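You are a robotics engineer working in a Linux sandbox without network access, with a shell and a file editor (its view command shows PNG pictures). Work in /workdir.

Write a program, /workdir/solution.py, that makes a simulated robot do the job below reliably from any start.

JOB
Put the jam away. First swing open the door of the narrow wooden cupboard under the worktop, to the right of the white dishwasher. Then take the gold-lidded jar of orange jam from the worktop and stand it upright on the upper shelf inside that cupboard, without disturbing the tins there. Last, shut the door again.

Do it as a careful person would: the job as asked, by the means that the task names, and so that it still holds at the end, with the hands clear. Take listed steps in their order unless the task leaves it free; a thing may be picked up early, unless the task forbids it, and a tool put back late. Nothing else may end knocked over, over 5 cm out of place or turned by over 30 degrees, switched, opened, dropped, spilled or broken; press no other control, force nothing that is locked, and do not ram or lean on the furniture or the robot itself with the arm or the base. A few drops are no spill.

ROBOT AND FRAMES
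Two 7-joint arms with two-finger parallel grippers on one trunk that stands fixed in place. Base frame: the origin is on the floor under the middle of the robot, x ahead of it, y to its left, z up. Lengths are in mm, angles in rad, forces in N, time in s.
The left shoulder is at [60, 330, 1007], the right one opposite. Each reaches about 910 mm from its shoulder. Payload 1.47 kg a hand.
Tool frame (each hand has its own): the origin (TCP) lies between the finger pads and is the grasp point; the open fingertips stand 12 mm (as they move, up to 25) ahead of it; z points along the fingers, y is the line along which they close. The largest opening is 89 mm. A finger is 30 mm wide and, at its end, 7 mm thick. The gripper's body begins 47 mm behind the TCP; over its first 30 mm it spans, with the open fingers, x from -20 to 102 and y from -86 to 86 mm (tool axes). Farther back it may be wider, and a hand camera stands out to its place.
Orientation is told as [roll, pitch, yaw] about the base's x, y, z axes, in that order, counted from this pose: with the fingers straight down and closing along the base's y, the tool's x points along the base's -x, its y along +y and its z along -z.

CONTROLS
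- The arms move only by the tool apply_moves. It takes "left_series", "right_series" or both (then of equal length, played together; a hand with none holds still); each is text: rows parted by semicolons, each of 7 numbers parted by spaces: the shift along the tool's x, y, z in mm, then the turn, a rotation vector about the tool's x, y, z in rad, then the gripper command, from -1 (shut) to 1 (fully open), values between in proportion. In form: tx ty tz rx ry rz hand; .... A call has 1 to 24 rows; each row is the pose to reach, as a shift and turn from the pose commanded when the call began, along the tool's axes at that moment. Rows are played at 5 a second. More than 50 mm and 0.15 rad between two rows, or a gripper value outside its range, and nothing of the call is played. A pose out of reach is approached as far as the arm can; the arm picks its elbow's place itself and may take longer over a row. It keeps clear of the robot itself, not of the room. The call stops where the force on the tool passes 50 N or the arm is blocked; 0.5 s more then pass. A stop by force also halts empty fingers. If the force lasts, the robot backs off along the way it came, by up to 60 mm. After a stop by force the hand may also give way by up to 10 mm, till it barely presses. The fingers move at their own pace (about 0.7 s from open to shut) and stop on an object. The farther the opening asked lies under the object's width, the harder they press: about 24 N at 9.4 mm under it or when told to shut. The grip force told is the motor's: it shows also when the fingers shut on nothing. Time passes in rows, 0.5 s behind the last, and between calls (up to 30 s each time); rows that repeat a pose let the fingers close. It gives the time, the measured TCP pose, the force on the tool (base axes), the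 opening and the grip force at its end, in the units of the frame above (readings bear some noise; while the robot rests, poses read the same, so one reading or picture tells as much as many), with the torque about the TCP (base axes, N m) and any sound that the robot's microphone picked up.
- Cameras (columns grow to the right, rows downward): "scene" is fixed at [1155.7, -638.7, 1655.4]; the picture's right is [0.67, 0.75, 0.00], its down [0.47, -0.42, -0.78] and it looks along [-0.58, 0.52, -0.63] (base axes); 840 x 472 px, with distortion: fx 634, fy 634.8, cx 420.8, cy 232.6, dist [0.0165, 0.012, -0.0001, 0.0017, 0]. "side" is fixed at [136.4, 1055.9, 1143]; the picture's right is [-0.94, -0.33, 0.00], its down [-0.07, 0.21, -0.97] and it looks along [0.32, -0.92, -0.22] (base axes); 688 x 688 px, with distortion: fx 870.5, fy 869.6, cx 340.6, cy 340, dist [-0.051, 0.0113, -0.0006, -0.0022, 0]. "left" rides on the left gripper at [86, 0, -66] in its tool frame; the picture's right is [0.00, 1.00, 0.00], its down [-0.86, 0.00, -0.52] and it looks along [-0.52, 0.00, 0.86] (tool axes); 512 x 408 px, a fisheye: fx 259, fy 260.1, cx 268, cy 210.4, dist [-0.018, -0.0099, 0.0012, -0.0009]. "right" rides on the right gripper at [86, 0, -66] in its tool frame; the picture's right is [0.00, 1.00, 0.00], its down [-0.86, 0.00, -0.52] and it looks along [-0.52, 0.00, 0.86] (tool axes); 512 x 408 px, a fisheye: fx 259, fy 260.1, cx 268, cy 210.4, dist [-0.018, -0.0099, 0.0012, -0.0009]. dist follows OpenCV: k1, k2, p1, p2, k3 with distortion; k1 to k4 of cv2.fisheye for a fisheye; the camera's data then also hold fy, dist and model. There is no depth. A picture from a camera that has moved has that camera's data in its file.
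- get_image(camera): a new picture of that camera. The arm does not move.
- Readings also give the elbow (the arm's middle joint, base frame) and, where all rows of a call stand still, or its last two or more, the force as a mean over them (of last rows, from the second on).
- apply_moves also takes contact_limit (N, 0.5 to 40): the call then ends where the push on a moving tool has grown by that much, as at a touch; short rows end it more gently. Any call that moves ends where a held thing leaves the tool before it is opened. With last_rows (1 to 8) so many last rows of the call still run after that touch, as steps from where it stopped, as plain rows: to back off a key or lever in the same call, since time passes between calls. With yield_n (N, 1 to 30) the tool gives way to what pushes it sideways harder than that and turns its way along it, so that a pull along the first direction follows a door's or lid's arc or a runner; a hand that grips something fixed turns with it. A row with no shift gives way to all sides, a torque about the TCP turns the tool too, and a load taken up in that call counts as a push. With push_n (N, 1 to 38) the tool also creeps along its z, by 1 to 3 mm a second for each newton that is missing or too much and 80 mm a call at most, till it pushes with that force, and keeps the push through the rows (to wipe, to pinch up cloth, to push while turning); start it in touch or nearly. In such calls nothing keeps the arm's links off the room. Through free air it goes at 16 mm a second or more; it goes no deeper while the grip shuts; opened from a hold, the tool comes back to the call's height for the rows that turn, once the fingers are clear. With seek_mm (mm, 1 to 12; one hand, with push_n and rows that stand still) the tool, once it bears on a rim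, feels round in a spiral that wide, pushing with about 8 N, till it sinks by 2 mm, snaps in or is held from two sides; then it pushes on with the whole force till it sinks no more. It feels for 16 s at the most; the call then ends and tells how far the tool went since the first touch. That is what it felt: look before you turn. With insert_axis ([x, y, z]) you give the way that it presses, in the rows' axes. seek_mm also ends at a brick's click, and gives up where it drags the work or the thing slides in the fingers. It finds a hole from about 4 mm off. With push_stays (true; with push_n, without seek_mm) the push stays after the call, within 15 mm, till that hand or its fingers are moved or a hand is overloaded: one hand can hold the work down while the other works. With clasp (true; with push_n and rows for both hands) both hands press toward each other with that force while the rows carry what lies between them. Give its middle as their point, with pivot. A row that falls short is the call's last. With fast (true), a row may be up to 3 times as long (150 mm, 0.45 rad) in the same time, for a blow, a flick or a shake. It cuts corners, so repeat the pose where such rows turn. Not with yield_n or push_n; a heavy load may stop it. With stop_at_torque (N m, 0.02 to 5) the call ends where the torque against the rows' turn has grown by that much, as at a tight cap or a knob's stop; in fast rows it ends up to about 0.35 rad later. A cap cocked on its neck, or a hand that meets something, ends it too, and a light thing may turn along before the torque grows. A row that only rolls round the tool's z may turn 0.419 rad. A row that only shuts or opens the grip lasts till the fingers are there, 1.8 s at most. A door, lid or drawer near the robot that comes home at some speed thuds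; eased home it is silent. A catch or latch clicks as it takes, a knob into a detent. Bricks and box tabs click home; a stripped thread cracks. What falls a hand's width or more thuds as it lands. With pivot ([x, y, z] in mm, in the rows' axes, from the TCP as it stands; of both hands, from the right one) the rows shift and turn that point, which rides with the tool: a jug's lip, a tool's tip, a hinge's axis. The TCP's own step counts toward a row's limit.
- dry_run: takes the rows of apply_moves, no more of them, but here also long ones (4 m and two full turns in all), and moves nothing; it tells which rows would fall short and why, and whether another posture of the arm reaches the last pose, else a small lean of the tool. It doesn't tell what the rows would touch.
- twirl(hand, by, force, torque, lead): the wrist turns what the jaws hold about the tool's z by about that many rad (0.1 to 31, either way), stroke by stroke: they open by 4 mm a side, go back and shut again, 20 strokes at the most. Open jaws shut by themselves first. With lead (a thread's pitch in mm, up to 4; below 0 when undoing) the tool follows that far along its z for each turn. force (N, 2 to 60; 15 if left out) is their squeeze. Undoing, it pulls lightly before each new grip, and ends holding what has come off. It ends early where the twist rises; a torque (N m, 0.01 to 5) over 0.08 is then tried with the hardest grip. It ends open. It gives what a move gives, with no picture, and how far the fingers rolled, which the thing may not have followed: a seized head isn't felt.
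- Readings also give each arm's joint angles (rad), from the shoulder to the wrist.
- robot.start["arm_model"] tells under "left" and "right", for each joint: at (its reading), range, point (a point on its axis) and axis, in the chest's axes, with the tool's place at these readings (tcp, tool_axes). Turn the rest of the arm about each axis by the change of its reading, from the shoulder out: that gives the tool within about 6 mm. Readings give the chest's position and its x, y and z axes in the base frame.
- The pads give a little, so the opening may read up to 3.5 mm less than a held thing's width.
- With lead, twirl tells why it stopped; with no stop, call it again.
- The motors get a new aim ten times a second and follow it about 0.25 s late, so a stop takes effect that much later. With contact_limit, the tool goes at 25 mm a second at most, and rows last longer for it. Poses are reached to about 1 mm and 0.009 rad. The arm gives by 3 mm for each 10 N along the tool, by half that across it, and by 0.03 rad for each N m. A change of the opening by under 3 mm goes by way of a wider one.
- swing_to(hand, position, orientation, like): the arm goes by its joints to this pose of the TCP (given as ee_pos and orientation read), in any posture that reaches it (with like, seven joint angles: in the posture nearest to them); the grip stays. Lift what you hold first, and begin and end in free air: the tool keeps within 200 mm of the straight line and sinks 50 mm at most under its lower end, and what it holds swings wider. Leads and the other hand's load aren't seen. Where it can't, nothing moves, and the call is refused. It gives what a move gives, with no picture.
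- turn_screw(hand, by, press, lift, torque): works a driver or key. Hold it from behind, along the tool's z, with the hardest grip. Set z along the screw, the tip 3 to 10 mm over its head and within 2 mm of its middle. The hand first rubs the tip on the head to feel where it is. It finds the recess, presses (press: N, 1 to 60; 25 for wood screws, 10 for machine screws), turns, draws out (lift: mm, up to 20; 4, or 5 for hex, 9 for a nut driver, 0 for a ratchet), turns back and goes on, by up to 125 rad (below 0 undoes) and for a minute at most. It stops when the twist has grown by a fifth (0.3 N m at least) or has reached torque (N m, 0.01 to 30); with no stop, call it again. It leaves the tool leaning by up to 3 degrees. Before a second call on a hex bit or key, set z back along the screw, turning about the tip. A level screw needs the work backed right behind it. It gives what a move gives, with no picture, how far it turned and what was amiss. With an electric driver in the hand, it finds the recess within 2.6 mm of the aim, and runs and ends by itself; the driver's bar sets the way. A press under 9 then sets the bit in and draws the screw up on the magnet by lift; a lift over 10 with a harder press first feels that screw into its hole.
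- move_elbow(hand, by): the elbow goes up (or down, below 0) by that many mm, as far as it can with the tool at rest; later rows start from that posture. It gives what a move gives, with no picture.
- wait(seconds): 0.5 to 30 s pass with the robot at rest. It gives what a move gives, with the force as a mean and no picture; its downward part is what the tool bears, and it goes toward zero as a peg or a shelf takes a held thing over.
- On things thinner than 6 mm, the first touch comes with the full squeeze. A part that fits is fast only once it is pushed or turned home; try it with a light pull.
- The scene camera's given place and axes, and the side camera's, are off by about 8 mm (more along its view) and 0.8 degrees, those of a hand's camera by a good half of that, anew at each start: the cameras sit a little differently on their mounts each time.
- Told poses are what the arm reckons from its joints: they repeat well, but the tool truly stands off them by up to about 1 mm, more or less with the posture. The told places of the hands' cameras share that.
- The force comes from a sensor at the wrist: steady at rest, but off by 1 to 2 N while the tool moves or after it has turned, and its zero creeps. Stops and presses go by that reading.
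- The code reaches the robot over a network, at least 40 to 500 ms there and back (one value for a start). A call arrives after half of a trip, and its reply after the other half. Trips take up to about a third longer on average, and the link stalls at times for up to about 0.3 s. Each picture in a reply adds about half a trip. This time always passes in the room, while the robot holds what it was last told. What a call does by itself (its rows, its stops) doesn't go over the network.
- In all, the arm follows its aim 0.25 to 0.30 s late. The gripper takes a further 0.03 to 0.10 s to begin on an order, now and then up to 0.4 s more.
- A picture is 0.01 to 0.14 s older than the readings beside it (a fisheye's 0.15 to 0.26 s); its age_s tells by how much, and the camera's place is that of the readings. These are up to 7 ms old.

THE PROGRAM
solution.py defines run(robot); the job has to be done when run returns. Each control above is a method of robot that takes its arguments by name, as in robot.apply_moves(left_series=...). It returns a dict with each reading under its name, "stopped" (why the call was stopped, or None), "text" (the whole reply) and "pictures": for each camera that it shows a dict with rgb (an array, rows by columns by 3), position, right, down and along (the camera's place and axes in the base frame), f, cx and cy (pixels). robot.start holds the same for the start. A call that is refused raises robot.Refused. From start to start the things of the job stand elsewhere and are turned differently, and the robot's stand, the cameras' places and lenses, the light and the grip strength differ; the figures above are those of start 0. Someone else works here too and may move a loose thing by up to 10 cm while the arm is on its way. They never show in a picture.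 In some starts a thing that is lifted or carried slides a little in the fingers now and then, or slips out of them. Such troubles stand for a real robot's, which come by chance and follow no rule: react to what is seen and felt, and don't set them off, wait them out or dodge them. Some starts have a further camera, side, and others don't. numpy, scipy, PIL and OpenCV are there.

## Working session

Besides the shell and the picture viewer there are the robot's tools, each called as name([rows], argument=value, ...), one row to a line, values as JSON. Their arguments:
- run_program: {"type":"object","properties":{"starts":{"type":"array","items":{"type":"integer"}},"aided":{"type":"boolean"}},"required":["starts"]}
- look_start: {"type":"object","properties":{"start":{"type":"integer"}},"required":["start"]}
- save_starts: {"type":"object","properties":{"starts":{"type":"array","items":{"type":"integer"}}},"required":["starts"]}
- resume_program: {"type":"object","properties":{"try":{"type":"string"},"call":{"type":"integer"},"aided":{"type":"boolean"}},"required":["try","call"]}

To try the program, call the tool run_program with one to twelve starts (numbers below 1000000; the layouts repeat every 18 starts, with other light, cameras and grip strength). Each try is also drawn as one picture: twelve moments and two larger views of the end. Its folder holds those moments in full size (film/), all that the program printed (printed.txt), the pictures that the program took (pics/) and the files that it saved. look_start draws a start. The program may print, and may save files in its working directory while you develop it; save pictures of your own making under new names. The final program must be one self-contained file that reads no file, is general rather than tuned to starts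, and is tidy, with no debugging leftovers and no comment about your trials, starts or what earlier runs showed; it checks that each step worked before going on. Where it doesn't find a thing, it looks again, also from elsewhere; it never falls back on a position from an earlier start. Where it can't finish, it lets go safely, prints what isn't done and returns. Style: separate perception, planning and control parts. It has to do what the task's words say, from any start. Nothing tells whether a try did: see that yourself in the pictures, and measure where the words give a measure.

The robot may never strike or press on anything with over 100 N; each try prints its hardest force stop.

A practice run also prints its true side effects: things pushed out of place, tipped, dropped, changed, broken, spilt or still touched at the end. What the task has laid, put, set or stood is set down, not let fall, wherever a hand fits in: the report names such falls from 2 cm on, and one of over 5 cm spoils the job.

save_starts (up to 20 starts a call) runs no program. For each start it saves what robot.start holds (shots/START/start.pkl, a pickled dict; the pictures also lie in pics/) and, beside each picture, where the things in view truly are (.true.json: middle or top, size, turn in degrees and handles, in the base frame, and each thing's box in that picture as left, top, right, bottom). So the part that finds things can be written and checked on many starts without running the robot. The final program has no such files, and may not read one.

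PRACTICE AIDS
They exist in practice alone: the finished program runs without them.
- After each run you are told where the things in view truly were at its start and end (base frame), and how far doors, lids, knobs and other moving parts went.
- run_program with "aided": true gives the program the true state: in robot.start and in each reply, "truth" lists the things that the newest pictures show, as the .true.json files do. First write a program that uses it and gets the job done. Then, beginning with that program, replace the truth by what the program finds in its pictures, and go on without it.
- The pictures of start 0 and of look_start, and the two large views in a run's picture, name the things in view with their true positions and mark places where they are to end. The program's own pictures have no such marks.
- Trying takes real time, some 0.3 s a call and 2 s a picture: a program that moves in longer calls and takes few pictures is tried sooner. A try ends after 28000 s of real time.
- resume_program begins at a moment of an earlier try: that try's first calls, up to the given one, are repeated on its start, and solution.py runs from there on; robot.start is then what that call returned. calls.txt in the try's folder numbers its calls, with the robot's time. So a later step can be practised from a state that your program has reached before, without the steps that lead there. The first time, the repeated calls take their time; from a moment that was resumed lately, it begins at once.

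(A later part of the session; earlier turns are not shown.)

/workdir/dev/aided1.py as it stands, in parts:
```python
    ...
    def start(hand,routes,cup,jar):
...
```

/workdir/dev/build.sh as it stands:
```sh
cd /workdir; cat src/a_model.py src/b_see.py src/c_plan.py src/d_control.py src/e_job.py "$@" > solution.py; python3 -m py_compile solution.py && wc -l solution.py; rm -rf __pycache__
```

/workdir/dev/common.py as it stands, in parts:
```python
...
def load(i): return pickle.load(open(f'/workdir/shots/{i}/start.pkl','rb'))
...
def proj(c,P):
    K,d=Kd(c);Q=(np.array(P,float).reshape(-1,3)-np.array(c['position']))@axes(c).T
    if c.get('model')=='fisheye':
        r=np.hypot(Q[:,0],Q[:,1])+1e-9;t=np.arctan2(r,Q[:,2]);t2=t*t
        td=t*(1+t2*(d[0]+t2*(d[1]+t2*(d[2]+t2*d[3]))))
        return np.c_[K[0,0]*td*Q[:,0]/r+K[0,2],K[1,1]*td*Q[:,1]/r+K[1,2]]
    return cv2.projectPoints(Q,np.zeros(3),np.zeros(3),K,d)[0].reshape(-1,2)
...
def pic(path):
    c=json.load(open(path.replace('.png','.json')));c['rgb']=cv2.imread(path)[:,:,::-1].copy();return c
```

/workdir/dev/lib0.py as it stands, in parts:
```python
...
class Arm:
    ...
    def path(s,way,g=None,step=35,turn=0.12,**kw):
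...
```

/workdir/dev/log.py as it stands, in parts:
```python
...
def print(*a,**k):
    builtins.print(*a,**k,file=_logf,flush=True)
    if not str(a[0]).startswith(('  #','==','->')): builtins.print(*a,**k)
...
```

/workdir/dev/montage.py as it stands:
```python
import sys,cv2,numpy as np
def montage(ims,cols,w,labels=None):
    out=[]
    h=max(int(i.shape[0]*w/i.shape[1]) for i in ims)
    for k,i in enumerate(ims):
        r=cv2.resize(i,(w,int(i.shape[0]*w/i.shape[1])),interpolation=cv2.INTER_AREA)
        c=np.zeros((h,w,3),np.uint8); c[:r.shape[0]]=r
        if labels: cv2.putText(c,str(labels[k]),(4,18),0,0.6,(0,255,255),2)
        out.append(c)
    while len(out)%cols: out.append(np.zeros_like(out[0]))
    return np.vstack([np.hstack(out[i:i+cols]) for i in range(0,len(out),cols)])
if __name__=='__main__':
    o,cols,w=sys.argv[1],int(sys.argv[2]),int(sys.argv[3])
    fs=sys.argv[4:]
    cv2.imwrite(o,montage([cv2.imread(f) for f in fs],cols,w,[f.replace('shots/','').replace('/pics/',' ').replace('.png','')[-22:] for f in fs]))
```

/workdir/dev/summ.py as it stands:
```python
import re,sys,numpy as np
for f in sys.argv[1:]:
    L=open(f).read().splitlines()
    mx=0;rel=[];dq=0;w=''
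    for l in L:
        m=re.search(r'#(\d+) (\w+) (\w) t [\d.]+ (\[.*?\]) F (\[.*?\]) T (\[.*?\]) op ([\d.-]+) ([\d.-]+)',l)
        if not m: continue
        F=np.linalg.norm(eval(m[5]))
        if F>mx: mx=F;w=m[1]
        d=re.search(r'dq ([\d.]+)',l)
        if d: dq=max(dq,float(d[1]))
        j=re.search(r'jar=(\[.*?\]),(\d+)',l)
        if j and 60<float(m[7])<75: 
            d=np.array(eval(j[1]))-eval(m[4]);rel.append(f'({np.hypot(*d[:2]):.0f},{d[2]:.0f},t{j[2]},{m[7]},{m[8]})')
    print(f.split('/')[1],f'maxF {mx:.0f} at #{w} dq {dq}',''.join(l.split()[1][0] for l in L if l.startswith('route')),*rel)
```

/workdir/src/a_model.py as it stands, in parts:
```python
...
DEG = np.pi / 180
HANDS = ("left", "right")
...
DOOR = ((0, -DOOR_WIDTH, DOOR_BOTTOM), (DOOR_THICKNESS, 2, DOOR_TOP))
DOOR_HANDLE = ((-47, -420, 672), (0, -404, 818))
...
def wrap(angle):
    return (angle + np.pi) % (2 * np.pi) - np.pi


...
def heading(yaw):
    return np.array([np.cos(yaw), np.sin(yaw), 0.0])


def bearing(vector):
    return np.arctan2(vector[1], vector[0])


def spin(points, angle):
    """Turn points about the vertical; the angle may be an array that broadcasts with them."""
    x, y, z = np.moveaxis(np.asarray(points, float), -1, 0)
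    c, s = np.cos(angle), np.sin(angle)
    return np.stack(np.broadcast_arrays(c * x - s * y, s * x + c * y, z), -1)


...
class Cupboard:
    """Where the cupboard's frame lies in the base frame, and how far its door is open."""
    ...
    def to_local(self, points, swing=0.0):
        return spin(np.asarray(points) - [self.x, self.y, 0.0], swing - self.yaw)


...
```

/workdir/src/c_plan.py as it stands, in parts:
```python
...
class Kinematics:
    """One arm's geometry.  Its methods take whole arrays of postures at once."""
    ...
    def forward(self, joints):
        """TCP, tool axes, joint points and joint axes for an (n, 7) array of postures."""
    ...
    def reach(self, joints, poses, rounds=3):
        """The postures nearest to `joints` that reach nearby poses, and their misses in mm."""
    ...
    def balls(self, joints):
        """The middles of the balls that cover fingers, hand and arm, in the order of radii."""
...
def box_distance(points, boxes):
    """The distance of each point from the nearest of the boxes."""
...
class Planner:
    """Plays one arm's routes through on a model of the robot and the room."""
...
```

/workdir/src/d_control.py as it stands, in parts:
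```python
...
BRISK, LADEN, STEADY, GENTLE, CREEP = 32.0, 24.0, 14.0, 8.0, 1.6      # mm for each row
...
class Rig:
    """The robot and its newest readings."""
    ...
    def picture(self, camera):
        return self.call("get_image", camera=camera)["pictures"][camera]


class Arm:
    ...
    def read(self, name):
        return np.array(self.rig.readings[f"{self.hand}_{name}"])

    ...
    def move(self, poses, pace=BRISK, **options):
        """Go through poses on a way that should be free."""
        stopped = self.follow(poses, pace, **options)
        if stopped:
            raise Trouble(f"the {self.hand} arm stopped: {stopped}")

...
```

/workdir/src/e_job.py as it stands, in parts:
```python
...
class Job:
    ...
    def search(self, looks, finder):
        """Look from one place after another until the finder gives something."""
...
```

```bash
cd /workdir; python3 dev/summ.py runs/009*/log.txt runs/010*/log.txt | cut -c1-400; f=runs/010_start32/log.txt; n=$(grep -n "door stands" $f | head -1 | cut -d: -f1); sed -n "$((n-26)),$((n+2))p" $f | sed -e 's/the force on the tool changed.*tool got/CONTACT/' | cut -c1-260
```

```text
009_start18 maxF 8 at #107 dq 0.14  (4,-7,t0,70.5,20.3) (5,-7,t0,70.5,19.9) (4,-8,t0,69.5,18.3) (4,-8,t0,69.5,18.3) (4,-8,t0,69.5,17.9) (4,-8,t0,69.5,18.1) (4,-8,t0,69.5,17.8)
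009_start20 maxF 10 at #105 dq 0.21  (7,-3,t0,69.2,22.5) (17,-52,t0,60.7,23.0) (17,-52,t0,60.7,23.4) (17,-52,t0,60.7,23.0) (7,-2,t0,69.9,23.1) (7,-3,t0,69.9,22.7) (7,-2,t0,69.9,23.0) (6,-3,t0,69.9,22.6) (7,-3,t0,69.9,22.5) (7,-2,t0,69.9,23.8) (7,-2,t0,69.9,22.5)
009_start25 maxF 7 at #139 dq 0.24  (5,-4,t0,71.1,22.7) (6,-3,t0,71.1,23.0) (5,-6,t0,70.7,22.6) (5,-8,t0,69.9,20.7) (5,-8,t0,69.9,20.8) (5,-8,t0,69.9,20.3) (5,-9,t0,69.9,20.1)
009_start29 maxF 9 at #100 dq 0.17  (6,-3,t0,71.0,27.8) (6,-2,t0,71.0,27.9) (6,-2,t0,71.0,27.9) (6,-2,t0,71.0,27.4) (6,-2,t0,71.0,27.8) (6,-2,t0,71.0,27.4) (7,-2,t0,71.0,28.0)
009_start30 maxF 9 at #132 dq 0.16  (7,-2,t0,71.1,28.1) (6,-1,t0,71.1,27.6) (25,-50,t10,61.6,27.8) (24,-51,t10,61.6,27.5) (24,-50,t10,61.6,27.4) (23,-51,t10,61.6,28.1) (23,-51,t10,61.6,27.5)
009_start34 maxF 8 at #94 dq 0.1  (7,-5,t0,70.4,28.3) (7,-5,t0,70.4,27.4) (7,-4,t0,70.4,27.9) (7,-4,t0,70.4,27.7) (7,-5,t0,70.4,27.7) (6,-4,t0,70.4,28.2) (6,-4,t0,70.4,28.0)
010_start19 maxF 8 at #91 dq 0.12  (5,-4,t0,70.0,22.4) (6,-4,t0,70.0,22.0) (5,-4,t0,70.0,21.3) (5,-5,t0,69.6,20.2) (5,-5,t0,69.6,20.6) (5,-5,t0,69.6,20.6) (5,-5,t0,69.6,20.2)
010_start21 maxF 11 at #91 dq 0.14  (8,-5,t0,71.6,21.1) (7,-4,t0,71.6,20.9) (8,-4,t0,71.6,21.0) (8,-4,t0,71.6,20.9) (7,-9,t1,71.2,20.1) (7,-9,t1,71.2,20.5) (8,-9,t1,71.2,20.5)
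010_start22 maxF 9 at #110 dq 0.16  (5,-5,t0,70.0,28.0) (4,-4,t0,70.0,27.7) (5,-4,t0,70.0,27.4) (3,-4,t0,70.0,28.0) (4,-4,t0,70.0,27.8) (4,-4,t0,70.0,27.6) (4,-4,t0,70.0,27.9)
010_start23 maxF 9 at #94 dq 0.15  (8,-4,t0,69.7,28.0) (7,-3,t0,69.7,28.6) (8,-5,t4,69.2,27.3) (8,-8,t6,69.2,27.2) (7,-9,t6,69.2,27.2) (8,-9,t6,69.2,27.4) (7,-9,t6,69.2,26.7)
010_start24 maxF 8 at #91 dq 0.2  (6,-3,t0,71.3,28.2) (6,-3,t0,71.3,27.3) (7,-3,t0,71.3,27.8) (6,-4,t0,71.3,27.9) (6,-3,t0,71.3,28.1) (6,-3,t0,71.3,28.2) (7,-3,t0,71.3,27.9) (7,-3,t0,71.3,27.9) (7,-4,t0,71.3,27.3)
010_start26 maxF 8 at #105 dq 0.12  (6,-4,t0,70.6,27.8) (6,-4,t0,70.6,28.1) (6,-3,t0,70.6,28.4) (6,-5,t0,69.1,27.2) (7,-5,t0,69.1,26.6) (7,-5,t0,69.1,26.6) (6,-5,t0,69.1,26.6)
010_start27 maxF 9 at #106 dq 0.26  (7,-2,t0,71.3,27.8) (8,-2,t0,71.3,28.2) (8,-2,t0,71.3,27.9) (7,-2,t0,71.3,28.1) (7,-1,t0,71.3,28.3) (7,-1,t0,71.3,27.5) (7,-1,t0,71.3,28.0)
010_start28 maxF 9 at #97 dq 0.2  (7,-2,t0,70.3,21.2) (8,-2,t0,70.3,21.0) (8,-4,t1,69.3,20.8) (8,-7,t1,69.3,20.7) (8,-7,t1,69.3,21.0) (8,-7,t0,69.3,21.0) (8,-7,t1,69.3,20.8)
010_start31 maxF 9 at #94 dq 0.08  (7,-2,t0,70.8,25.8) (6,-1,t0,70.5,26.3) (7,-2,t0,70.5,25.9) (7,-1,t0,70.5,25.8) (7,-2,t0,70.5,25.6) (8,-1,t0,70.5,25.7) (8,-2,t0,70.5,25.8)
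010_start32 maxF 8 at #109 dq 0.06  (7,-4,t0,71.2,25.7) (7,-3,t0,71.2,25.0) (8,-3,t0,71.2,25.5) (7,-3,t0,71.2,25.9) (7,-3,t0,71.2,26.2) (7,-3,t0,71.2,25.7) (8,-4,t0,71.2,26.1)
010_start33 maxF 9 at #96 dq 0.13  (7,-4,t0,71.6,27.3) (6,-4,t0,71.6,27.0) (7,-8,t1,71.3,27.0) (7,-7,t1,71.3,26.7) (7,-7,t1,71.3,26.9) (7,-7,t1,71.3,26.4) (7,-7,t1,71.3,26.4)
010_start35 maxF 9 at #101 dq 0.19  (8,-4,t0,71.0,24.0) (8,-4,t0,71.0,23.8) (7,-5,t0,71.0,23.8) (8,-5,t0,70.7,23.8) (7,-4,t0,70.7,23.4) (8,-4,t0,70.7,23.3) (7,-4,t1,70.7,23.1)
== stand_jar
  #63 apply l t 147.8 [394.9, -40.5, 927.6] F [0.3, -0.1, -5.0] T [0.06, 0.06, 0.0] op 71.2 25.5 q [-0.11  0.16  0.73  2.73 -0.47 -0.74  0.03]    door=95.2 jar=[399.0, -47.0, 925.0],0
  #64 apply l t 152.0 [447.5, -93.2, 617.1] F [-0.2, -0.3, -5.2] T [0.05, 0.02, 0.05] op 71.2 25.9 q [ 0.28  1.41  0.41  1.98 -0.38 -1.04 -0.53]    door=97.3 jar=[452.0, -99.0, 614.0],0
  #65 get_image left  door=97.3 jar=[452.0, -99.0, 614.0],0
-> jar_offset [ 0.02 -0.51 -0.17]
  #66 apply l t 156.0 [509.8, -201.4, 592.1] F [0.0, -0.5, -4.9] T [0.09, 0.04, 0.05] op 71.2 26.2 q [ 0.44  1.6   0.48  1.42 -0.33 -0.72 -0.49]    door=97.3 jar=[514.0, -207.0, 589.0],0
  #67 apply l t 159.6 [510.5, -202.2, 573.7] F [0.3, 0.6, -4.3] T [-0.01, 0.04, -0.05] op 71.2 25.7 q [ 0.45  1.67  0.49  1.34 -0.36 -0.7  -0.48]  stopped in row 14 (left hand): CONTACT  door=97.3 jar=[515.0, -208.0, 571.0],0
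  #68 apply l t 160.7 [510.4, -201.7, 573.6] F [-1.0, 1.3, 0.0] T [-0.02, 0.13, -0.04] op 71.2 26.1 q [ 0.45  1.67  0.49  1.34 -0.36 -0.7  -0.48]    door=97.3 jar=[515.0, -208.0, 570.0],0
  #69 apply l t 162.3 [510.3, -201.7, 573.8] F [-0.2, 0.3, 0.0] T [-0.02, -0.01, 0.0] op 88.9 0.0 q [ 0.45  1.67  0.49  1.34 -0.36 -0.7  -0.48]    door=97.3 jar=[515.0, -208.0, 570.0],0
  #70 apply l t 165.5 [447.7, -92.3, 617.5] F [0.2, 0.1, 0.1] T [0.01, 0.02, -0.02] op 88.9 0.2 q [ 0.29  1.4   0.39  1.98 -0.38 -1.04 -0.52]    door=97.3 jar=[515.0, -208.0, 570.0],0
  #71 get_image left  door=97.3 jar=[515.0, -208.0, 570.0],0
-> find_jar Jar(foot=array([ 513.86, -207.42,  517.58]), axis=array([0., 0., 1.]))
  #72 apply l t 172.5 [395.7, -39.0, 1070.3] F [0.4, 0.4, -0.4] T [-0.07, 0.0, -0.08] op 88.9 0.0 q [-0.2  -0.26  0.59  2.38 -1.51 -0.65  1.26]    door=97.3 jar=[515.0, -208.0, 570.0],0
== swing_by_edge
  #73 swing l t 176.2 [535.1, 56.6, 1133.4] F [-0.1, 0.0, -0.2] T [0.0, -0.03, -0.01] op 88.9 0.0 q [-0.07 -0.31  0.39  2.33 -1.16 -0.14  0.78] dq 0.01   door=97.3 jar=[515.0, -208.0, 570.0],0
  #74 swing l t 177.8 [575.4, 202.3, 1149.6] F [-0.1, 0.4, -0.2] T [-0.01, -0.04, -0.05] op 88.9 0.0 q [ 0.07 -0.36  0.2   2.29 -0.81  0.38  0.29] dq 0.01   door=97.3 jar=[515.0, -208.0, 570.0],0
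  #75 swing l t 179.3 [517.9, 298.8, 1107.7] F [-0.1, 0.1, -0.3] T [0.01, -0.04, -0.02] op 88.9 0.0 q [ 0.19 -0.42  0.01  2.23 -0.44  0.9  -0.21] dq 0.02   door=97.3 jar=[515.0, -208.0, 570.0],0
  #76 swing l t 180.9 [403.1, 299.5, 1069.7] F [0.1, -0.2, 0.0] T [0.03, 0.0, -0.01] op 88.9 0.1 q [ 0.3  -0.47 -0.17  2.19 -0.08  1.41 -0.71] dq 0.04   door=97.3 jar=[515.0, -208.0, 570.0],0
-> allows True
  #77 dry_run left every row is in reach door=97.3 jar=[515.0, -208.0, 570.0],0
-> bring_arm left 1.7 [ 0.34 -0.47 -0.2   2.18 -0.09  1.42 -0.69]
  #78 get_image left  door=97.3 jar=[515.0, -208.0, 570.0],0
-> measure_door 97.1
== back_off
  #79 apply l t 183.2 [403.2, 299.6, 1069.7] F [0.3, 0.1, -0.2] T [-0.01, 0.03, -0.02] op 88.9 0.0 q [ 0.3  -0.47 -0.17  2.19 -0.08  1.41 -0.71]    door=97.3 jar=[515.0, -208.0, 570.0],0
  #80 apply l t 184.2 [403.2, 299.6, 1069.7] F [0.2, 0.1, -0.2] T [-0.01, 0.01, -0.02] op 88.9 0.1 q [ 0.3  -0.47 -0.17  2.19 -0.08  1.41 -0.71]    door=97.3 jar=[515.0, -208.0, 570.0],0
Trying again: the door stands at 97 degrees, not 95.
== swing_by_edge
  #81 swing l t 188.4 [407.8, 304.0, 1070.0] F [0.1, 0.0, -0.2] T [0.01, -0.01, -0.01] op 88.9 0.0 q [ 0.3  -0.46 -0.18  2.17 -0.08  1.41 -0.74] dq 0.00   door=97.3 jar=[515.0, -208.0, 570.0],0
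```

```bash
cd /workdir && cat > dev/doors.py <<'E'
import re,sys
for f in sys.argv[1:]:
    out=[];last=None;lj=None
    for l in open(f):
        if l.startswith('=='): out.append('|'+l.split()[1].replace('swing_by_','')[:6])
        m=re.search(r'door=([-\d.]+)',l)
        if m:
            d=abs(float(m[1]))
            if last is None or abs(d-last)>0.25: out.append(str(d));last=d
        m=re.search(r'-> measure_door (\S+)',l)
        if m: out.append(f'({m[1]})')
    print(f.split('/')[1][4:],*out)
E
python3 dev/doors.py runs/009*/log.txt runs/010*/log.txt; grep -o "jar=\[[^]]*\]" runs/010_start22/log.txt | uniq -c | head -4; grep -n "find_jar\|Trying" runs/010_start22/log.txt
```

```text
start18 |survey |handle 0.0 (0.1) 13.6 26.9 (26.4) |edge (26.9) 61.3 95.6 94.8 (94.8) |inspec |take_j |stand_ |edge (94.8) 60.3 26.4 26.9 (26.9) |handle (26.2) 15.4 3.4 0.0 (-0.1)
start20 |survey |handle 0.0 (-0.4) 13.8 27.0 (26.4) |edge (27.1) 61.5 95.0 94.7 (95.0) |inspec |take_j |back_o |take_j |stand_ |edge (95.0) 60.2 26.4 26.9 (27.0) |handle (26.3) 27.2 16.1 3.6 0.0 (-0.0)
start25 |survey |handle 0.0 (0.6) 13.9 27.1 (26.2) |edge |edge (26.9) 61.5 61.1 (61.0) |edge (60.8) 95.5 94.9 (94.8) |inspec |take_j |stand_ |edge |edge (94.8) 60.5 61.1 (60.8) |edge (61.0) 26.8 27.2 (27.0) |handle (26.4) 15.7 3.5 0.0 (-0.0)
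start29 |survey |handle 0.0 (-0.1) 13.7 27.0 (26.3) |edge (27.0) 61.4 95.4 94.9 (94.8) |inspec |take_j |stand_ |edge (94.7) 60.3 26.4 26.9 (27.0) |handle (26.2) 15.7 3.6 0.0 (-0.1)
start30 |survey |handle 0.0 (1.0) 13.7 26.8 (26.2) |edge |edge (26.9) 27.1 61.4 61.0 (61.1) |edge (61.1) 95.4 94.9 (95.0) |inspec |take_j |stand_ |edge |edge (95.0) 60.3 60.9 (60.9) |edge (61.0) 26.4 27.0 (27.1) |handle (26.4) 15.5 3.4 0.0 (0.3)
start34 |survey |handle 0.0 (0.2) 13.8 26.9 (26.4) |edge (27.0) 61.4 95.1 94.8 (95.3) |inspec |take_j |stand_ |edge (95.3) 60.4 26.6 27.0 (27.3) |handle (26.6) 15.6 3.5 0.0 (0.0)
start19 |survey |handle 0.0 (-0.4) 13.6 26.9 (26.5) |edge (27.4) 61.4 95.4 94.8 (95.4) |inspec |take_j |stand_ |edge (95.4) 60.2 26.8 (27.2) |handle (26.6) 15.3 3.2 0.0 (-0.0)
start21 |survey |handle 0.0 (-0.1) 13.8 26.9 (26.1) |edge (26.5) 61.5 95.2 94.9 (94.4) |inspec |take_j |stand_ |edge (94.5) 60.8 26.6 27.0 (26.7) |handle (26.3) 27.3 15.8 3.8 0.0 (-0.6)
start22 |survey |handle 0.0 (0.2) 13.8 26.9 (26.2) |edge (26.7) 61.7 95.6 95.1 (95.0) |inspec |take_j |back_o |take_j |stand_ |edge (95.0) 60.5 26.5 27.1 (27.1) |handle (26.4) 15.6 3.6 0.0 (-0.2)
start23 |survey |handle 0.0 (0.9) 13.8 26.9 (26.3) |edge (26.7) 27.2 61.7 95.7 95.2 (94.9) |inspec |take_j |stand_ |edge (94.9) 60.7 26.6 27.2 (27.0) |handle (26.6) 15.7 3.8 0.0 (0.3)
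start24 |survey |handle 0.0 (0.2) 13.8 27.1 (26.4) |edge (27.1) 61.5 94.7 (95.0) |inspec |take_j |stand_ |edge (94.9) 60.3 26.6 27.1 (27.1) |handle (26.5) 15.8 3.8 0.0 (-0.0)
start26 |survey |handle 0.0 (0.4) 13.9 27.0 (26.8) |edge (26.8) 27.3 61.8 95.7 95.2 (95.0) |inspec |take_j |stand_ |edge (95.1) 60.5 26.6 27.2 (27.0) |handle (27.1) 15.7 3.7 0.0 (-0.1)
start27 |survey |handle 0.0 (0.1) 13.8 27.0 (26.5) |edge (27.1) 61.6 95.2 (95.0) |inspec |take_j |stand_ |edge (95.1) 94.9 60.5 26.6 27.1 (27.1) |handle (26.4) 15.5 3.5 0.0 (0.0)
start28 |survey |handle 0.0 (0.2) 13.8 27.1 (26.2) |edge (26.9) 61.6 95.3 (94.9) |inspec |take_j |stand_ |edge (95.0) 95.0 60.4 26.7 27.0 (27.0) |handle (26.4) 15.6 3.7 0.0 (0.1)
start31 |survey |handle 0.0 (-0.6) 13.7 26.9 (26.1) |edge (27.0) 61.3 95.2 94.7 (95.0) |inspec |take_j |stand_ |edge (95.0) 60.4 26.4 27.0 (27.2) |handle (26.5) 15.5 3.3 0.0 (-0.4)
start32 |survey |handle 0.0 (0.6) 13.8 26.8 (26.2) |edge (26.5) 27.3 61.7 95.7 95.2 (95.0) |inspec |take_j |stand_ 97.3 |edge (97.1) |back_o |edge (97.1) 61.7 26.7 27.3 (27.1) |handle (26.7) 16.0 4.1 0.0 (0.4)
start33 |survey |handle 0.0 (0.3) 13.8 27.0 (26.7) |edge (27.0) 61.4 95.3 94.9 (95.1) |inspec |take_j |stand_ |edge (95.1) 60.4 26.4 27.0 (27.0) |handle (26.7) 15.8 3.8 0.0 (0.0)
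start35 |survey |handle 0.0 (-0.2) 13.8 27.1 (26.6) |edge (26.5) 61.9 95.6 95.1 (94.9) |inspec |take_j |stand_ |edge (94.9) 60.7 26.8 27.2 (26.7) |handle (26.9) 15.7 3.8 0.0 (1.7)
     67 jar=[632.0, -199.0, 951.0]
      1 jar=[633.0, -199.0, 951.0]
      2 jar=[633.0, -198.0, 999.0]
      1 jar=[382.0, -61.0, 924.0]
3:-> find_jar Jar(foot=array([ 685.45, -216.98,  900.15]), axis=array([0., 0., 1.]))
83:-> find_jar Jar(foot=array([ 633.86, -200.01,  899.86]), axis=array([0., 0., 1.]))
87:Trying again: the jar is 54 mm from where it was last seen.
95:-> find_jar Jar(foot=array([ 633.94, -200.47,  899.71]), axis=array([0., 0., 1.]))
98:-> find_jar Jar(foot=array([ 634.88, -200.06,  898.92]), axis=array([0., 0., 1.]))
101:-> find_jar Jar(foot=array([ 634.59, -199.83,  899.4 ]), axis=array([0., 0., 1.]))
120:-> find_jar Jar(foot=array([ 502.1 , -222.49,  517.94]), axis=array([0., 0., 1.]))
```

```bash
cd /workdir && f=runs/009_start30/log.txt; n=$(grep -n "== stand_jar" $f | head -1 | cut -d: -f1); sed -n "$((n-6)),$((n+14))p" $f | sed -e 's/ q \[[^]]*\]//' -e 's/the force on the tool changed.*tool got/CONTACT/' | cut -c1-260; ls runs/009_start30/pics runs/009_start30/film; sed -n 1,5p runs/009_start30/calls.txt | cut -c1-300; grep -n "fit_cupboard" runs/009_start30/log.txt runs/010_start32/log.txt | cut -c1-120
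```

```text
  #75 get_image right  door=94.9 jar=[553.0, -416.0, 951.0],0
-> jar_offset [0.27 0.76 0.79]
  #76 apply r t 193.8 [551.2, -409.5, 953.4] F [0.0, -0.9, 0.7] T [0.15, -0.09, 0.06] op 71.1 28.1    door=94.9 jar=[554.0, -416.0, 951.0],0
  #77 apply r t 195.9 [551.5, -409.3, 1000.4] F [0.1, -0.7, -5.6] T [0.07, -0.05, 0.01] op 71.1 27.6    door=94.9 jar=[554.0, -415.0, 999.0],0
  #78 get_image right  door=94.9 jar=[554.0, -416.0, 999.0],0
-> jar_offset [ 0.57 -0.19  0.75]
== stand_jar
  #79 apply r t 200.7 [593.2, -197.9, 903.4] F [-0.2, -0.8, -5.4] T [0.21, -0.02, 0.08] op 61.6 27.8    door=94.9 jar=[604.0, -220.0, 853.0],10
  #80 apply r t 204.7 [644.9, -249.9, 616.7] F [0.2, -0.8, -5.1] T [0.24, 0.02, 0.05] op 61.6 27.5    door=94.9 jar=[655.0, -272.0, 566.0],10
  #81 get_image right  door=94.9 jar=[655.0, -271.0, 566.0],10
-> jar_offset [  7.51 -11.47 -51.09]
  #82 apply r t 209.4 [707.5, -358.0, 642.2] F [0.3, -0.6, -5.1] T [0.22, 0.01, 0.02] op 61.6 27.4    door=94.9 jar=[718.0, -380.0, 592.0],10
  #83 apply r t 213.0 [708.2, -357.9, 624.8] F [0.3, -0.2, -3.6] T [0.09, 0.0, 0.03] op 61.6 28.1  stopped in row 14 (right hand): CONTACT  door=94.9 jar=[718.0, -379.0, 574.0],10
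  #84 apply r t 214.0 [708.1, -357.8, 624.8] F [-0.9, -0.2, 0.1] T [0.06, 0.16, -0.02] op 61.6 27.5    door=94.9 jar=[718.0, -379.0, 574.0],10
  #85 apply r t 216.3 [708.2, -358.0, 624.8] F [-0.1, -0.2, 0.2] T [0.02, 0.0, 0.02] op 88.5 0.0    door=94.9 jar=[721.0, -388.0, 570.0],0
  #86 apply r t 219.6 [644.3, -249.5, 616.2] F [0.1, 0.0, 0.1] T [0.01, 0.02, -0.02] op 88.5 0.1    door=94.9 jar=[721.0, -388.0, 570.0],0
  #87 get_image right  door=94.9 jar=[721.0, -388.0, 570.0],0
-> find_jar Jar(foot=array([ 721.27, -387.26,  517.81]), axis=array([0., 0., 1.]))
  #88 apply r t 226.9 [592.5, -198.4, 1070.3] F [0.0, 0.3, -0.1] T [-0.02, -0.01, -0.02] op 88.5 0.0    door=94.9 jar=[721.0, -388.0, 570.0],0
== swing_by_edge
== swing_by_edge
runs/009_start30/film:
00_0s.png
01_26s.png
02_44s.png
03_65s.png
04_83s.png
05_101s.png
06_133s.png
07_172s.png
08_205s.png
09_247s.png
10_295s.png
11_343s.png

runs/009_start30/pics:
000_left.json
000_left.png
000_right.json
000_right.png
000_scene.json
000_scene.png
000_side.json
000_side.png
012_right.json
012_right.png
015_right.json
015_right.png
029_right.json
029_right.png
034_right.json
034_right.png
047_right.json
047_right.png
056_left.json
056_left.png
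068_left.json
068_left.png
077_left.json
077_left.png
091_right.json
091_right.png
094_right.json
094_right.png
096_right.json
096_right.png
098_right.json
098_right.png
102_right.json
102_right.png
106_right.json
106_right.png
113_right.json
113_right.png
124_left.json
124_left.png
135_left.json
135_left.png
143_right.json
143_right.png
153_right.json
153_right.png
157_right.json
157_right.png
171_right.json
171_right.png
1 11.5 s swing_to
2 13.7 s swing_to
3 14.1 s dry_run
4 18.5 s swing_to
5 20.8 s swing_to
runs/009_start30/log.txt:2:-> fit_cupboard ([805.1793, -131.9315, -0.7821, 0.0], {'left': [-0.5566, -5.0189, -1.2868, 0.
runs/009_start30/log.txt:21:-> fit_cupboard ([805.2572, -132.9015, -0.7826, 0.0], {'left': [-0.4147, -5.0542, -1.2747, 0
runs/010_start32/log.txt:2:-> fit_cupboard ([629.6012, 44.3154, -0.7844, 0.0], {'left': [-1.7828, -0.3474, -4.6443, 0.00
runs/010_start32/log.txt:21:-> fit_cupboard ([629.1055, 45.1397, -0.7847, 0.0], {'left': [-1.867, -0.2866, -4.619, -0.00
```

```bash
cd /workdir && python3 dev/montage.py /tmp/m.png 3 512 runs/009_start30/pics/{098,102,106,113}_right.png runs/009_start30/film/08_205s.png runs/010_start32/film/07*; ls runs/010_start32/film; sed -n 76,86p runs/009_start30/calls.txt
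```

```text
00_0s.png
01_20s.png
02_32s.png
03_54s.png
04_74s.png
05_95s.png
06_106s.png
07_139s.png
08_166s.png
09_199s.png
10_222s.png
11_264s.png
76 193.8 s apply_moves
77 195.9 s apply_moves
78 196.2 s get_image
79 200.7 s apply_moves
80 204.7 s apply_moves
81 205.1 s get_image
82 209.4 s apply_moves
83 213.0 s apply_moves
84 214.0 s apply_moves
85 216.3 s apply_moves
86 219.6 s apply_moves
```

View /tmp/m.png

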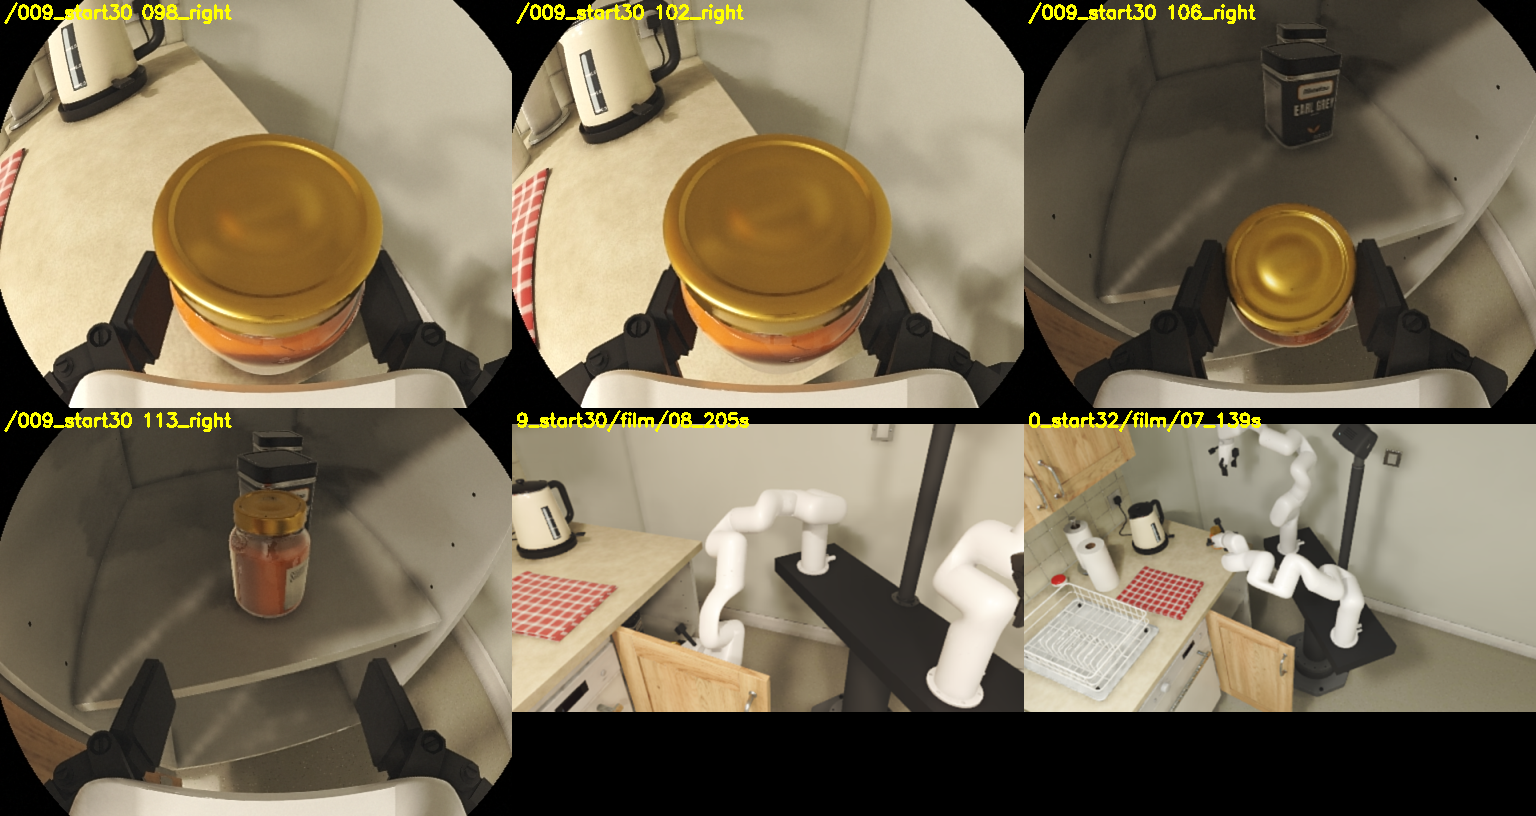

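```bash
cd /workdir && cat dev/common.py; for f in runs/00[5789]*/log.txt runs/010*/log.txt; do echo -n "$(echo $f | cut -d/ -f2): "; grep -o "jar=\[[^]]*\]" $f | uniq | head -2 | tr -d '\n' | sed 's/\.0//g'; echo; done | paste - - | cut -c1-200
```

```text
import pickle,json,glob,numpy as np,cv2
from scipy.spatial.transform import Rotation as Rot
np.set_printoptions(precision=2,suppress=True,linewidth=160)
def load(i): return pickle.load(open(f'/workdir/shots/{i}/start.pkl','rb'))
def truth(i):
    seen={}
    for f in glob.glob(f'/workdir/shots/{i}/pics/*.true.json'):
        for t in json.load(open(f))['things']: seen[t['name']]=t
    return seen
def kframe(i):
    t=truth(i)['end cupboard door']
    p=np.array(t['pivot']);h=np.array(t['handles'][0]);d=h-p
    yaw=np.arctan2(d[1],d[0])-np.arctan2(-412,-40)
    yaw=np.radians(round(np.degrees(yaw)/5)*5)
    return p[0],p[1],yaw
def Kd(c):
    return np.array([[c['f'],0,c['cx']],[0,c.get('fy',c['f']),c['cy']],[0,0,1.]]),np.array(c.get('dist',[0,0,0,0,0]),float)
def axes(c): return np.array([c['right'],c['down'],c['along']],float)
def rays(c,px):
    K,d=Kd(c);px=np.array(px,float).reshape(-1,1,2)
    n=(cv2.fisheye.undistortPoints(px,K,d) if c.get('model')=='fisheye' else cv2.undistortPoints(px,K,d)).reshape(-1,2)
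    r=np.c_[n,np.ones(len(n))]@axes(c)
    return r/np.linalg.norm(r,axis=1)[:,None]
def onplane(c,px,ax,val):
    r=rays(c,px);p=np.array(c['position'])
    return p+r*((val-p[ax])/r[:,ax])[:,None]
def proj(c,P):
    K,d=Kd(c);Q=(np.array(P,float).reshape(-1,3)-np.array(c['position']))@axes(c).T
    if c.get('model')=='fisheye':
        r=np.hypot(Q[:,0],Q[:,1])+1e-9;t=np.arctan2(r,Q[:,2]);t2=t*t
        td=t*(1+t2*(d[0]+t2*(d[1]+t2*(d[2]+t2*d[3]))))
        return np.c_[K[0,0]*td*Q[:,0]/r+K[0,2],K[1,1]*td*Q[:,1]/r+K[1,2]]
    return cv2.projectPoints(Q,np.zeros(3),np.zeros(3),K,d)[0].reshape(-1,2)
def tri(obs):
    A=np.zeros((3,3));b=np.zeros(3)
    for c,px in obs:
        r=rays(c,[px])[0];M=np.eye(3)-np.outer(r,r);A+=M;b+=M@np.array(c['position'])
    return np.linalg.solve(A,b)
def pic(path):
    c=json.load(open(path.replace('.png','.json')));c['rgb']=cv2.imread(path)[:,:,::-1].copy();return c
005_start10: jar=[777, -69, 951]jar=[777, -69, 1000]	005_start13: jar=[783, -115, 951]jar=[783, -115, 999]
005_start14: jar=[457, -322, 951]jar=[456, -323, 999]	005_start15: jar=[455, -378, 951]jar=[455, -377, 951]
005_start4: jar=[632, -199, 951]jar=[632, -200, 952]	005_start7: jar=[552, -478, 951]
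005_start8: jar=[511, -239, 951]jar=[510, -239, 951]	005_start9: jar=[630, -136, 951]jar=[630, -136, 1000]
007_start0: jar=[821, -144, 951]	007_start11: jar=[633, 6, 951]
007_start12: jar=[553, -416, 951]	007_start16: jar=[785, -134, 951]
007_start17: jar=[627, -233, 951]	007_start2: jar=[775, 30, 951]
007_start3: jar=[656, -187, 951]	007_start5: jar=[631, -187, 951]
007_start6: jar=[719, -103, 951]	007_start7: jar=[552, -478, 951]
008_start0: jar=[821, -144, 951]jar=[820, -146, 951]	008_start11: jar=[633, 6, 951]jar=[633, 6, 952]
008_start12: jar=[553, -416, 951]jar=[552, -416, 951]	008_start16: jar=[785, -134, 951]jar=[785, -135, 999]
008_start2: jar=[775, 30, 951]jar=[775, 30, 952]	008_start7: jar=[552, -478, 951]jar=[552, -480, 951]
009_start18: jar=[821, -144, 951]jar=[822, -143, 999]	009_start20: jar=[775, 30, 951]jar=[785, 27, 952]
009_start25: jar=[552, -478, 951]jar=[552, -477, 951]	009_start29: jar=[633, 6, 951]jar=[633, 5, 951]
009_start30: jar=[553, -416, 951]jar=[554, -416, 951]	009_start34: jar=[785, -134, 951]jar=[786, -133, 951]
010_start19: jar=[682, -51, 951]jar=[683, -50, 951]	010_start21: jar=[656, -187, 951]jar=[656, -188, 951]
010_start22: jar=[632, -199, 951]jar=[633, -199, 951]	010_start23: jar=[631, -187, 951]jar=[630, -187, 951]
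010_start24: jar=[719, -103, 951]jar=[719, -103, 952]	010_start26: jar=[511, -239, 951]jar=[512, -238, 951]
010_start27: jar=[630, -136, 951]jar=[631, -136, 999]	010_start28: jar=[777, -69, 951]jar=[777, -69, 952]
010_start31: jar=[783, -115, 951]jar=[783, -115, 1000]	010_start32: jar=[457, -322, 951]jar=[457, -322, 999]
010_start33: jar=[455, -378, 951]jar=[456, -378, 951]	010_start35: jar=[627, -233, 951]jar=[627, -234, 999]
```

```bash
cd /workdir && cat > dev/t11.py <<'E'
import sys,pickle,re; sys.path.insert(0,'dev')
src=''.join(open(f'src/{n}.py').read() for n in ('a_model','b_see','c_plan','d_control','e_job'))
exec(src)
np.set_printoptions(precision=1,suppress=True,linewidth=220)
st=pickle.load(open('shots/32/start.pkl','rb'))
K={h:Kinematics(st['arm_model'][h],st['chest position']) for h in HANDS}
c=Cupboard(629.1055,45.1397,-0.7847,95.2*DEG)
P=Planner(K,'left',c)
a=np.array([-0.11,0.16,0.73,2.73,-0.47,-0.74,0.03]);b=np.array([0.28,1.41,0.41,1.98,-0.38,-1.04,-0.53])
k=K['left']
def pose(q):
    (p,),(ax,),_,_=k.forward(q[None]); yaw=bearing(ax[:,1])-np.pi/2
    return np.r_[p,yaw,np.arctan2(-ax[:,2]@heading(yaw),-ax[2,2])]
pa,pb=pose(a),pose(b); low=pa.copy(); low[2]=720
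print(pa,pb,c.to_local(pa[:3]),c.to_local(pb[:3]),wrap(pa[3]-c.yaw-np.pi)/DEG,wrap(pb[3]-c.yaw-np.pi)/DEG)
q=a[None]
for p in [*np.linspace(pa,low,7),*np.linspace(low,pb,5)[1:]]:
    q,m=k.reach(q,p[None],5)
    B=k.balls(q)
    g=box_distance(c.to_local(B,c.door),(DOOR,DOOR_HANDLE))[0]-k.radii
    print(q[0].round(2),g.round(0)[10:], c.to_local(B,c.door)[0][g.argmin()])
print(k.radii[10:])
_,_,pts,axs=k.forward(q); print(c.to_local(pts[0],c.door)); print(spin(axs[0],c.door-c.yaw))
E
OMP_NUM_THREADS=1 python3 dev/t11.py; grep -n "bring_arm" runs/010_start32/log.txt
```

```text
[395.3 -40.4 928.8  -4.2   1. ] [444.1 -95.4 617.4  -4.2   1. ] [-105.  -225.8  928.8] [ -31.5 -230.2  617.4] -15.06049985925722 -15.12940282010623
[-0.1  0.2  0.7  2.7 -0.5 -0.7  0. ] [249. 203. 212. 160. 207. 133. 196. 267. 333. 400. 437. 385. 360. 297.] [ 140.8 -322.3  987.8]
[-0.1  0.3  0.7  2.7 -0.3 -0.8 -0.2] [229. 183. 188. 157. 211. 120. 176. 237. 298. 362. 409. 348. 335. 281.] [ 156.8 -329.8  945. ]
[ 0.   0.5  0.7  2.7 -0.3 -0.9 -0.3] [213. 166. 168. 156. 212. 116. 156. 206. 261. 322. 378. 312. 309. 265.] [ 168.3 -333.8  906.7]
[ 0.1  0.7  0.6  2.7 -0.2 -1.  -0.4] [202. 154. 151. 157. 211. 118. 138. 175. 222. 280. 344. 275. 284. 249.] [ 176.4 -336.1  870.4]
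[ 0.1  0.8  0.5  2.6 -0.3 -1.1 -0.5] [195. 147. 140. 160. 212. 124. 124. 145. 184. 237. 309. 238. 259. 234.] [ 163.  -120.9  817.5]
[ 0.2  0.9  0.5  2.5 -0.3 -1.1 -0.5] [194. 146. 134. 164. 215. 129. 116. 119. 147. 195. 272. 200. 235. 220.] [ 194.1 -325.4  892.1]
[ 0.2  1.1  0.5  2.5 -0.3 -1.2 -0.6] [194. 146. 134. 166. 216. 131. 114.  99. 112. 154. 236. 164. 212. 207.] [ 156.4 -310.8  926.4]
[ 0.2  1.1  0.4  2.4 -0.3 -1.1 -0.6] [194. 146. 133. 166. 216. 131. 114.  90.  93. 130. 213. 138. 197. 199.] [ 155.5 -296.4  901.2]
[ 0.2  1.2  0.4  2.2 -0.3 -1.1 -0.6] [193. 145. 133. 165. 215. 131. 113.  85.  76. 107. 192. 112. 182. 191.] [ 117.2 -276.3  946.2]
[ 0.2  1.3  0.4  2.1 -0.3 -1.1 -0.6] [192. 144. 132. 164. 214. 130. 113.  85.  62.  86. 171.  87. 168. 184.] [ 117.6 -266.8  921.8]
[ 0.3  1.4  0.4  2.  -0.4 -1.  -0.6] [192. 144. 131. 163. 213. 129. 112.  85.  54.  66. 153.  63. 154. 177.] [ 118.8 -258.9  897.3]
[12. 42. 46. 48. 40. 40. 62. 52. 52. 55. 58. 58. 58. 62.]
[[ 254.6 -583.4 1007. ]
 [ 254.6 -583.4 1007. ]
 [  90.3 -345.2 1052.5]
 [ 103.8 -326.9 1005.3]
 [ 228.9 -260.   684.1]
 [ 228.9 -260.   684.1]
 [ 209.7 -138.6  691.9]]
[[-0.   0.  -1. ]
 [-0.8 -0.6  0. ]
 [ 0.6 -0.8 -0.2]
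 [-0.8 -0.5 -0.4]
 [-0.5  0.   0.9]
 [-0.9 -0.1 -0.5]
 [-0.1 -0.9  0.5]]
9:-> bring_arm left 0.4 [-0.02 -0.5  -0.49  1.82 -0.23  1.77 -2.07]
16:-> bring_arm right 8.5 [ 0.87 -0.64  0.03  2.31 -0.23  1.56 -1.19]
40:-> bring_arm right 0.5 [-1.1  -0.43  0.23  1.82  0.1   1.74 -0.09]
47:-> bring_arm left 2.4 [-0.4   0.61  1.81  1.75 -0.59  1.56  1.78]
66:-> bring_arm left 1.5 [-0.38  1.11  2.11  2.07 -1.4   1.64 -1.85]
77:-> bring_arm left 5.8 [-0.29  0.78  1.36  1.91 -0.93  0.14  0.11]
113:-> bring_arm left 1.7 [ 0.34 -0.47 -0.2   2.18 -0.09  1.42 -0.69]
125:-> bring_arm left 1.1 [ 0.31 -0.43 -0.19  2.16 -0.08  1.41 -0.76]
144:-> bring_arm left 0.5 [-0.16 -0.47 -0.4   1.82 -0.18  1.75  1.01]
151:-> bring_arm right 8.5 [ 1.23 -0.08 -0.01  1.81 -0.1   1.66 -0.4 ]
```

```bash
cd /workdir && cat > dev/x1.py <<'E'

def run(robot):
    rig=Rig(robot); arm=rig.arms['left']; arm.grip=-1.0
    p=arm.pose; low=p.copy(); low[2]=720; mouth=np.r_[447.5,-93.2,617.1,p[3:]]
    for q in [low,*np.linspace(low,mouth,5)[1:]]:
        arm.move([q],STEADY)
    for c in ('scene','side','right'):
        try: rig.picture(c)
        except Trouble as e: print(e)
E
sh dev/build.sh dev/log.py dev/x1.py
```

```text
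1344 solution.py
```

resume_program(try="runs/010_start32", call=63, aided=true)

```text
start 32: the program ran to its end; ended at 161 s after 8 calls; force stops 0; side effects: jam jar is still touched; picture: runs/011_start32/film.png
truly, at the start (base frame, mm): end cupboard door middle [477.0, -122.0, 509.0], turned to 0.0 degrees (shut 0.0, open 108.0); apricot jam jar middle [457.0, -322.0, 951.0], turned -137.0 degrees; lid middle [457.0, -322.0, 999.0], turned -137.0 degrees; kettle switch middle [669.0, -439.0, 938.0], turned to 0.0 degrees (shut 0.0, open 14.0); kettle lid middle [774.0, -471.0, 1115.0], turned to -0.0 degrees (shut 0.0, open 82.0); kettle middle [754.0, -490.0, 1014.0], turned -135.0 degrees
truly, at the end (base frame, mm): end cupboard door middle [484.0, 214.0, 509.0], turned to 96.8 degrees (shut 0.0, open 108.0); apricot jam jar middle [451.0, -100.0, 614.0], turned -118.0 degrees; lid middle [451.0, -100.0, 662.0], turned -118.0 degrees; tea towel middle [786.0, -105.0, 903.0], its own corners [[735.0, 91.0, 901.0], [733.0, 86.0, 903.0], [739.0, 83.0, 904.0], [742.0, 79.0, 906.0]], 26% lying open
truly, parts that move: end cupboard door turns from 0 (shut) to 108 (open) degrees: 0 at the start, 0 to 96.8 on the way, 96.8 at the end; kettle switch turns from 0 (shut) to 14 (open) degrees: 0 at the start, 0 to 0 on the way, 0 at the end; kettle lid turns from 0 (shut) to 82 (open) degrees: -0 at the start, -0 to -0 on the way, -0 at the end
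```

```bash
cd /workdir && cut -c1-250 runs/011_start32/log.txt; ls runs/011_start32/pics | tail -8; cat > dev/overlay.py <<'E'
import sys,pickle,re; sys.path.insert(0,'dev')
from common import pic,proj
exec(''.join(open(f'src/{n}.py').read() for n in ('a_model','b_see','c_plan')))
def draw(path,k,q,scale=2):
    c=pic(path); im=cv2.resize(c['rgb'][:,:,::-1],None,fx=scale,fy=scale,interpolation=cv2.INTER_CUBIC)
    B=k.balls(np.array([q]))[0]
    for p,b,r in zip(proj(c,B),B,k.radii):
        cv2.circle(im,tuple((p*scale).astype(int)),int(scale*c['f']*r/((b-c['position'])@c['along'] if c.get('model')!='fisheye' else np.linalg.norm(b-c['position']))),(0,0,255),1)
    return im
if __name__=='__main__':
    st=pickle.load(open('shots/32/start.pkl','rb'))
    k=Kinematics(st['arm_model'][sys.argv[1]],st['chest position'])
    for i,f in enumerate(sys.argv[3:]): cv2.imwrite(f'/tmp/o{i}.png',draw(f,k,[float(v) for v in sys.argv[2].split()]))
E
q=$(grep apply runs/011_start32/log.txt | tail -1 | sed 's/.* q \[\([^]]*\)\].*/\1/'); python3 dev/overlay.py left "$q" $(ls runs/011_start32/pics/*.png | tail -3)
```

```text
  #1 apply l t 152.2 [394.5, -40.5, 720.2] F [-0.1, -0.3, -5.1] T [0.06, 0.03, 0.05] op 71.2 26.3 q [ 0.2   1.05  0.44  2.48 -0.31 -1.18 -0.55]    door=95.2 jar=[399.0, -47.0, 717.0],0
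  #2 apply l t 154.0 [407.7, -54.0, 694.1] F [-0.1, -0.3, -5.4] T [0.03, 0.0, 0.04] op 71.2 25.6 q [ 0.22  1.14  0.43  2.36 -0.32 -1.16 -0.55]    door=95.2 jar=[412.0, -60.0, 691.0],0
  #3 apply l t 155.8 [420.5, -67.5, 668.7] F [0.0, -0.2, -5.1] T [0.05, 0.03, 0.03] op 71.2 26.0 q [ 0.24  1.23  0.42  2.24 -0.34 -1.12 -0.55]    door=95.2 jar=[425.0, -73.0, 665.0],0
  #4 apply l t 157.6 [433.4, -80.6, 642.5] F [0.1, -0.4, -4.9] T [0.08, 0.06, 0.03] op 71.2 25.8 q [ 0.26  1.32  0.41  2.11 -0.36 -1.09 -0.55]    door=95.2 jar=[438.0, -87.0, 639.0],0
  #5 apply l t 159.3 [446.9, -93.3, 617.6] F [-0.1, -0.2, -5.2] T [0.04, 0.01, 0.05] op 71.2 26.0 q [ 0.28  1.41  0.41  1.98 -0.38 -1.04 -0.53]    door=96.8 jar=[451.0, -100.0, 614.0],0
  #6 get_image scene  door=96.8 jar=[451.0, -100.0, 614.0],0
  #7 get_image side  door=96.8 jar=[451.0, -100.0, 614.0],0
  #8 get_image right  door=96.8 jar=[451.0, -100.0, 614.0],0
091_scene.json
091_scene.png
092_side.json
092_side.png
093_right.json
093_right.png
```

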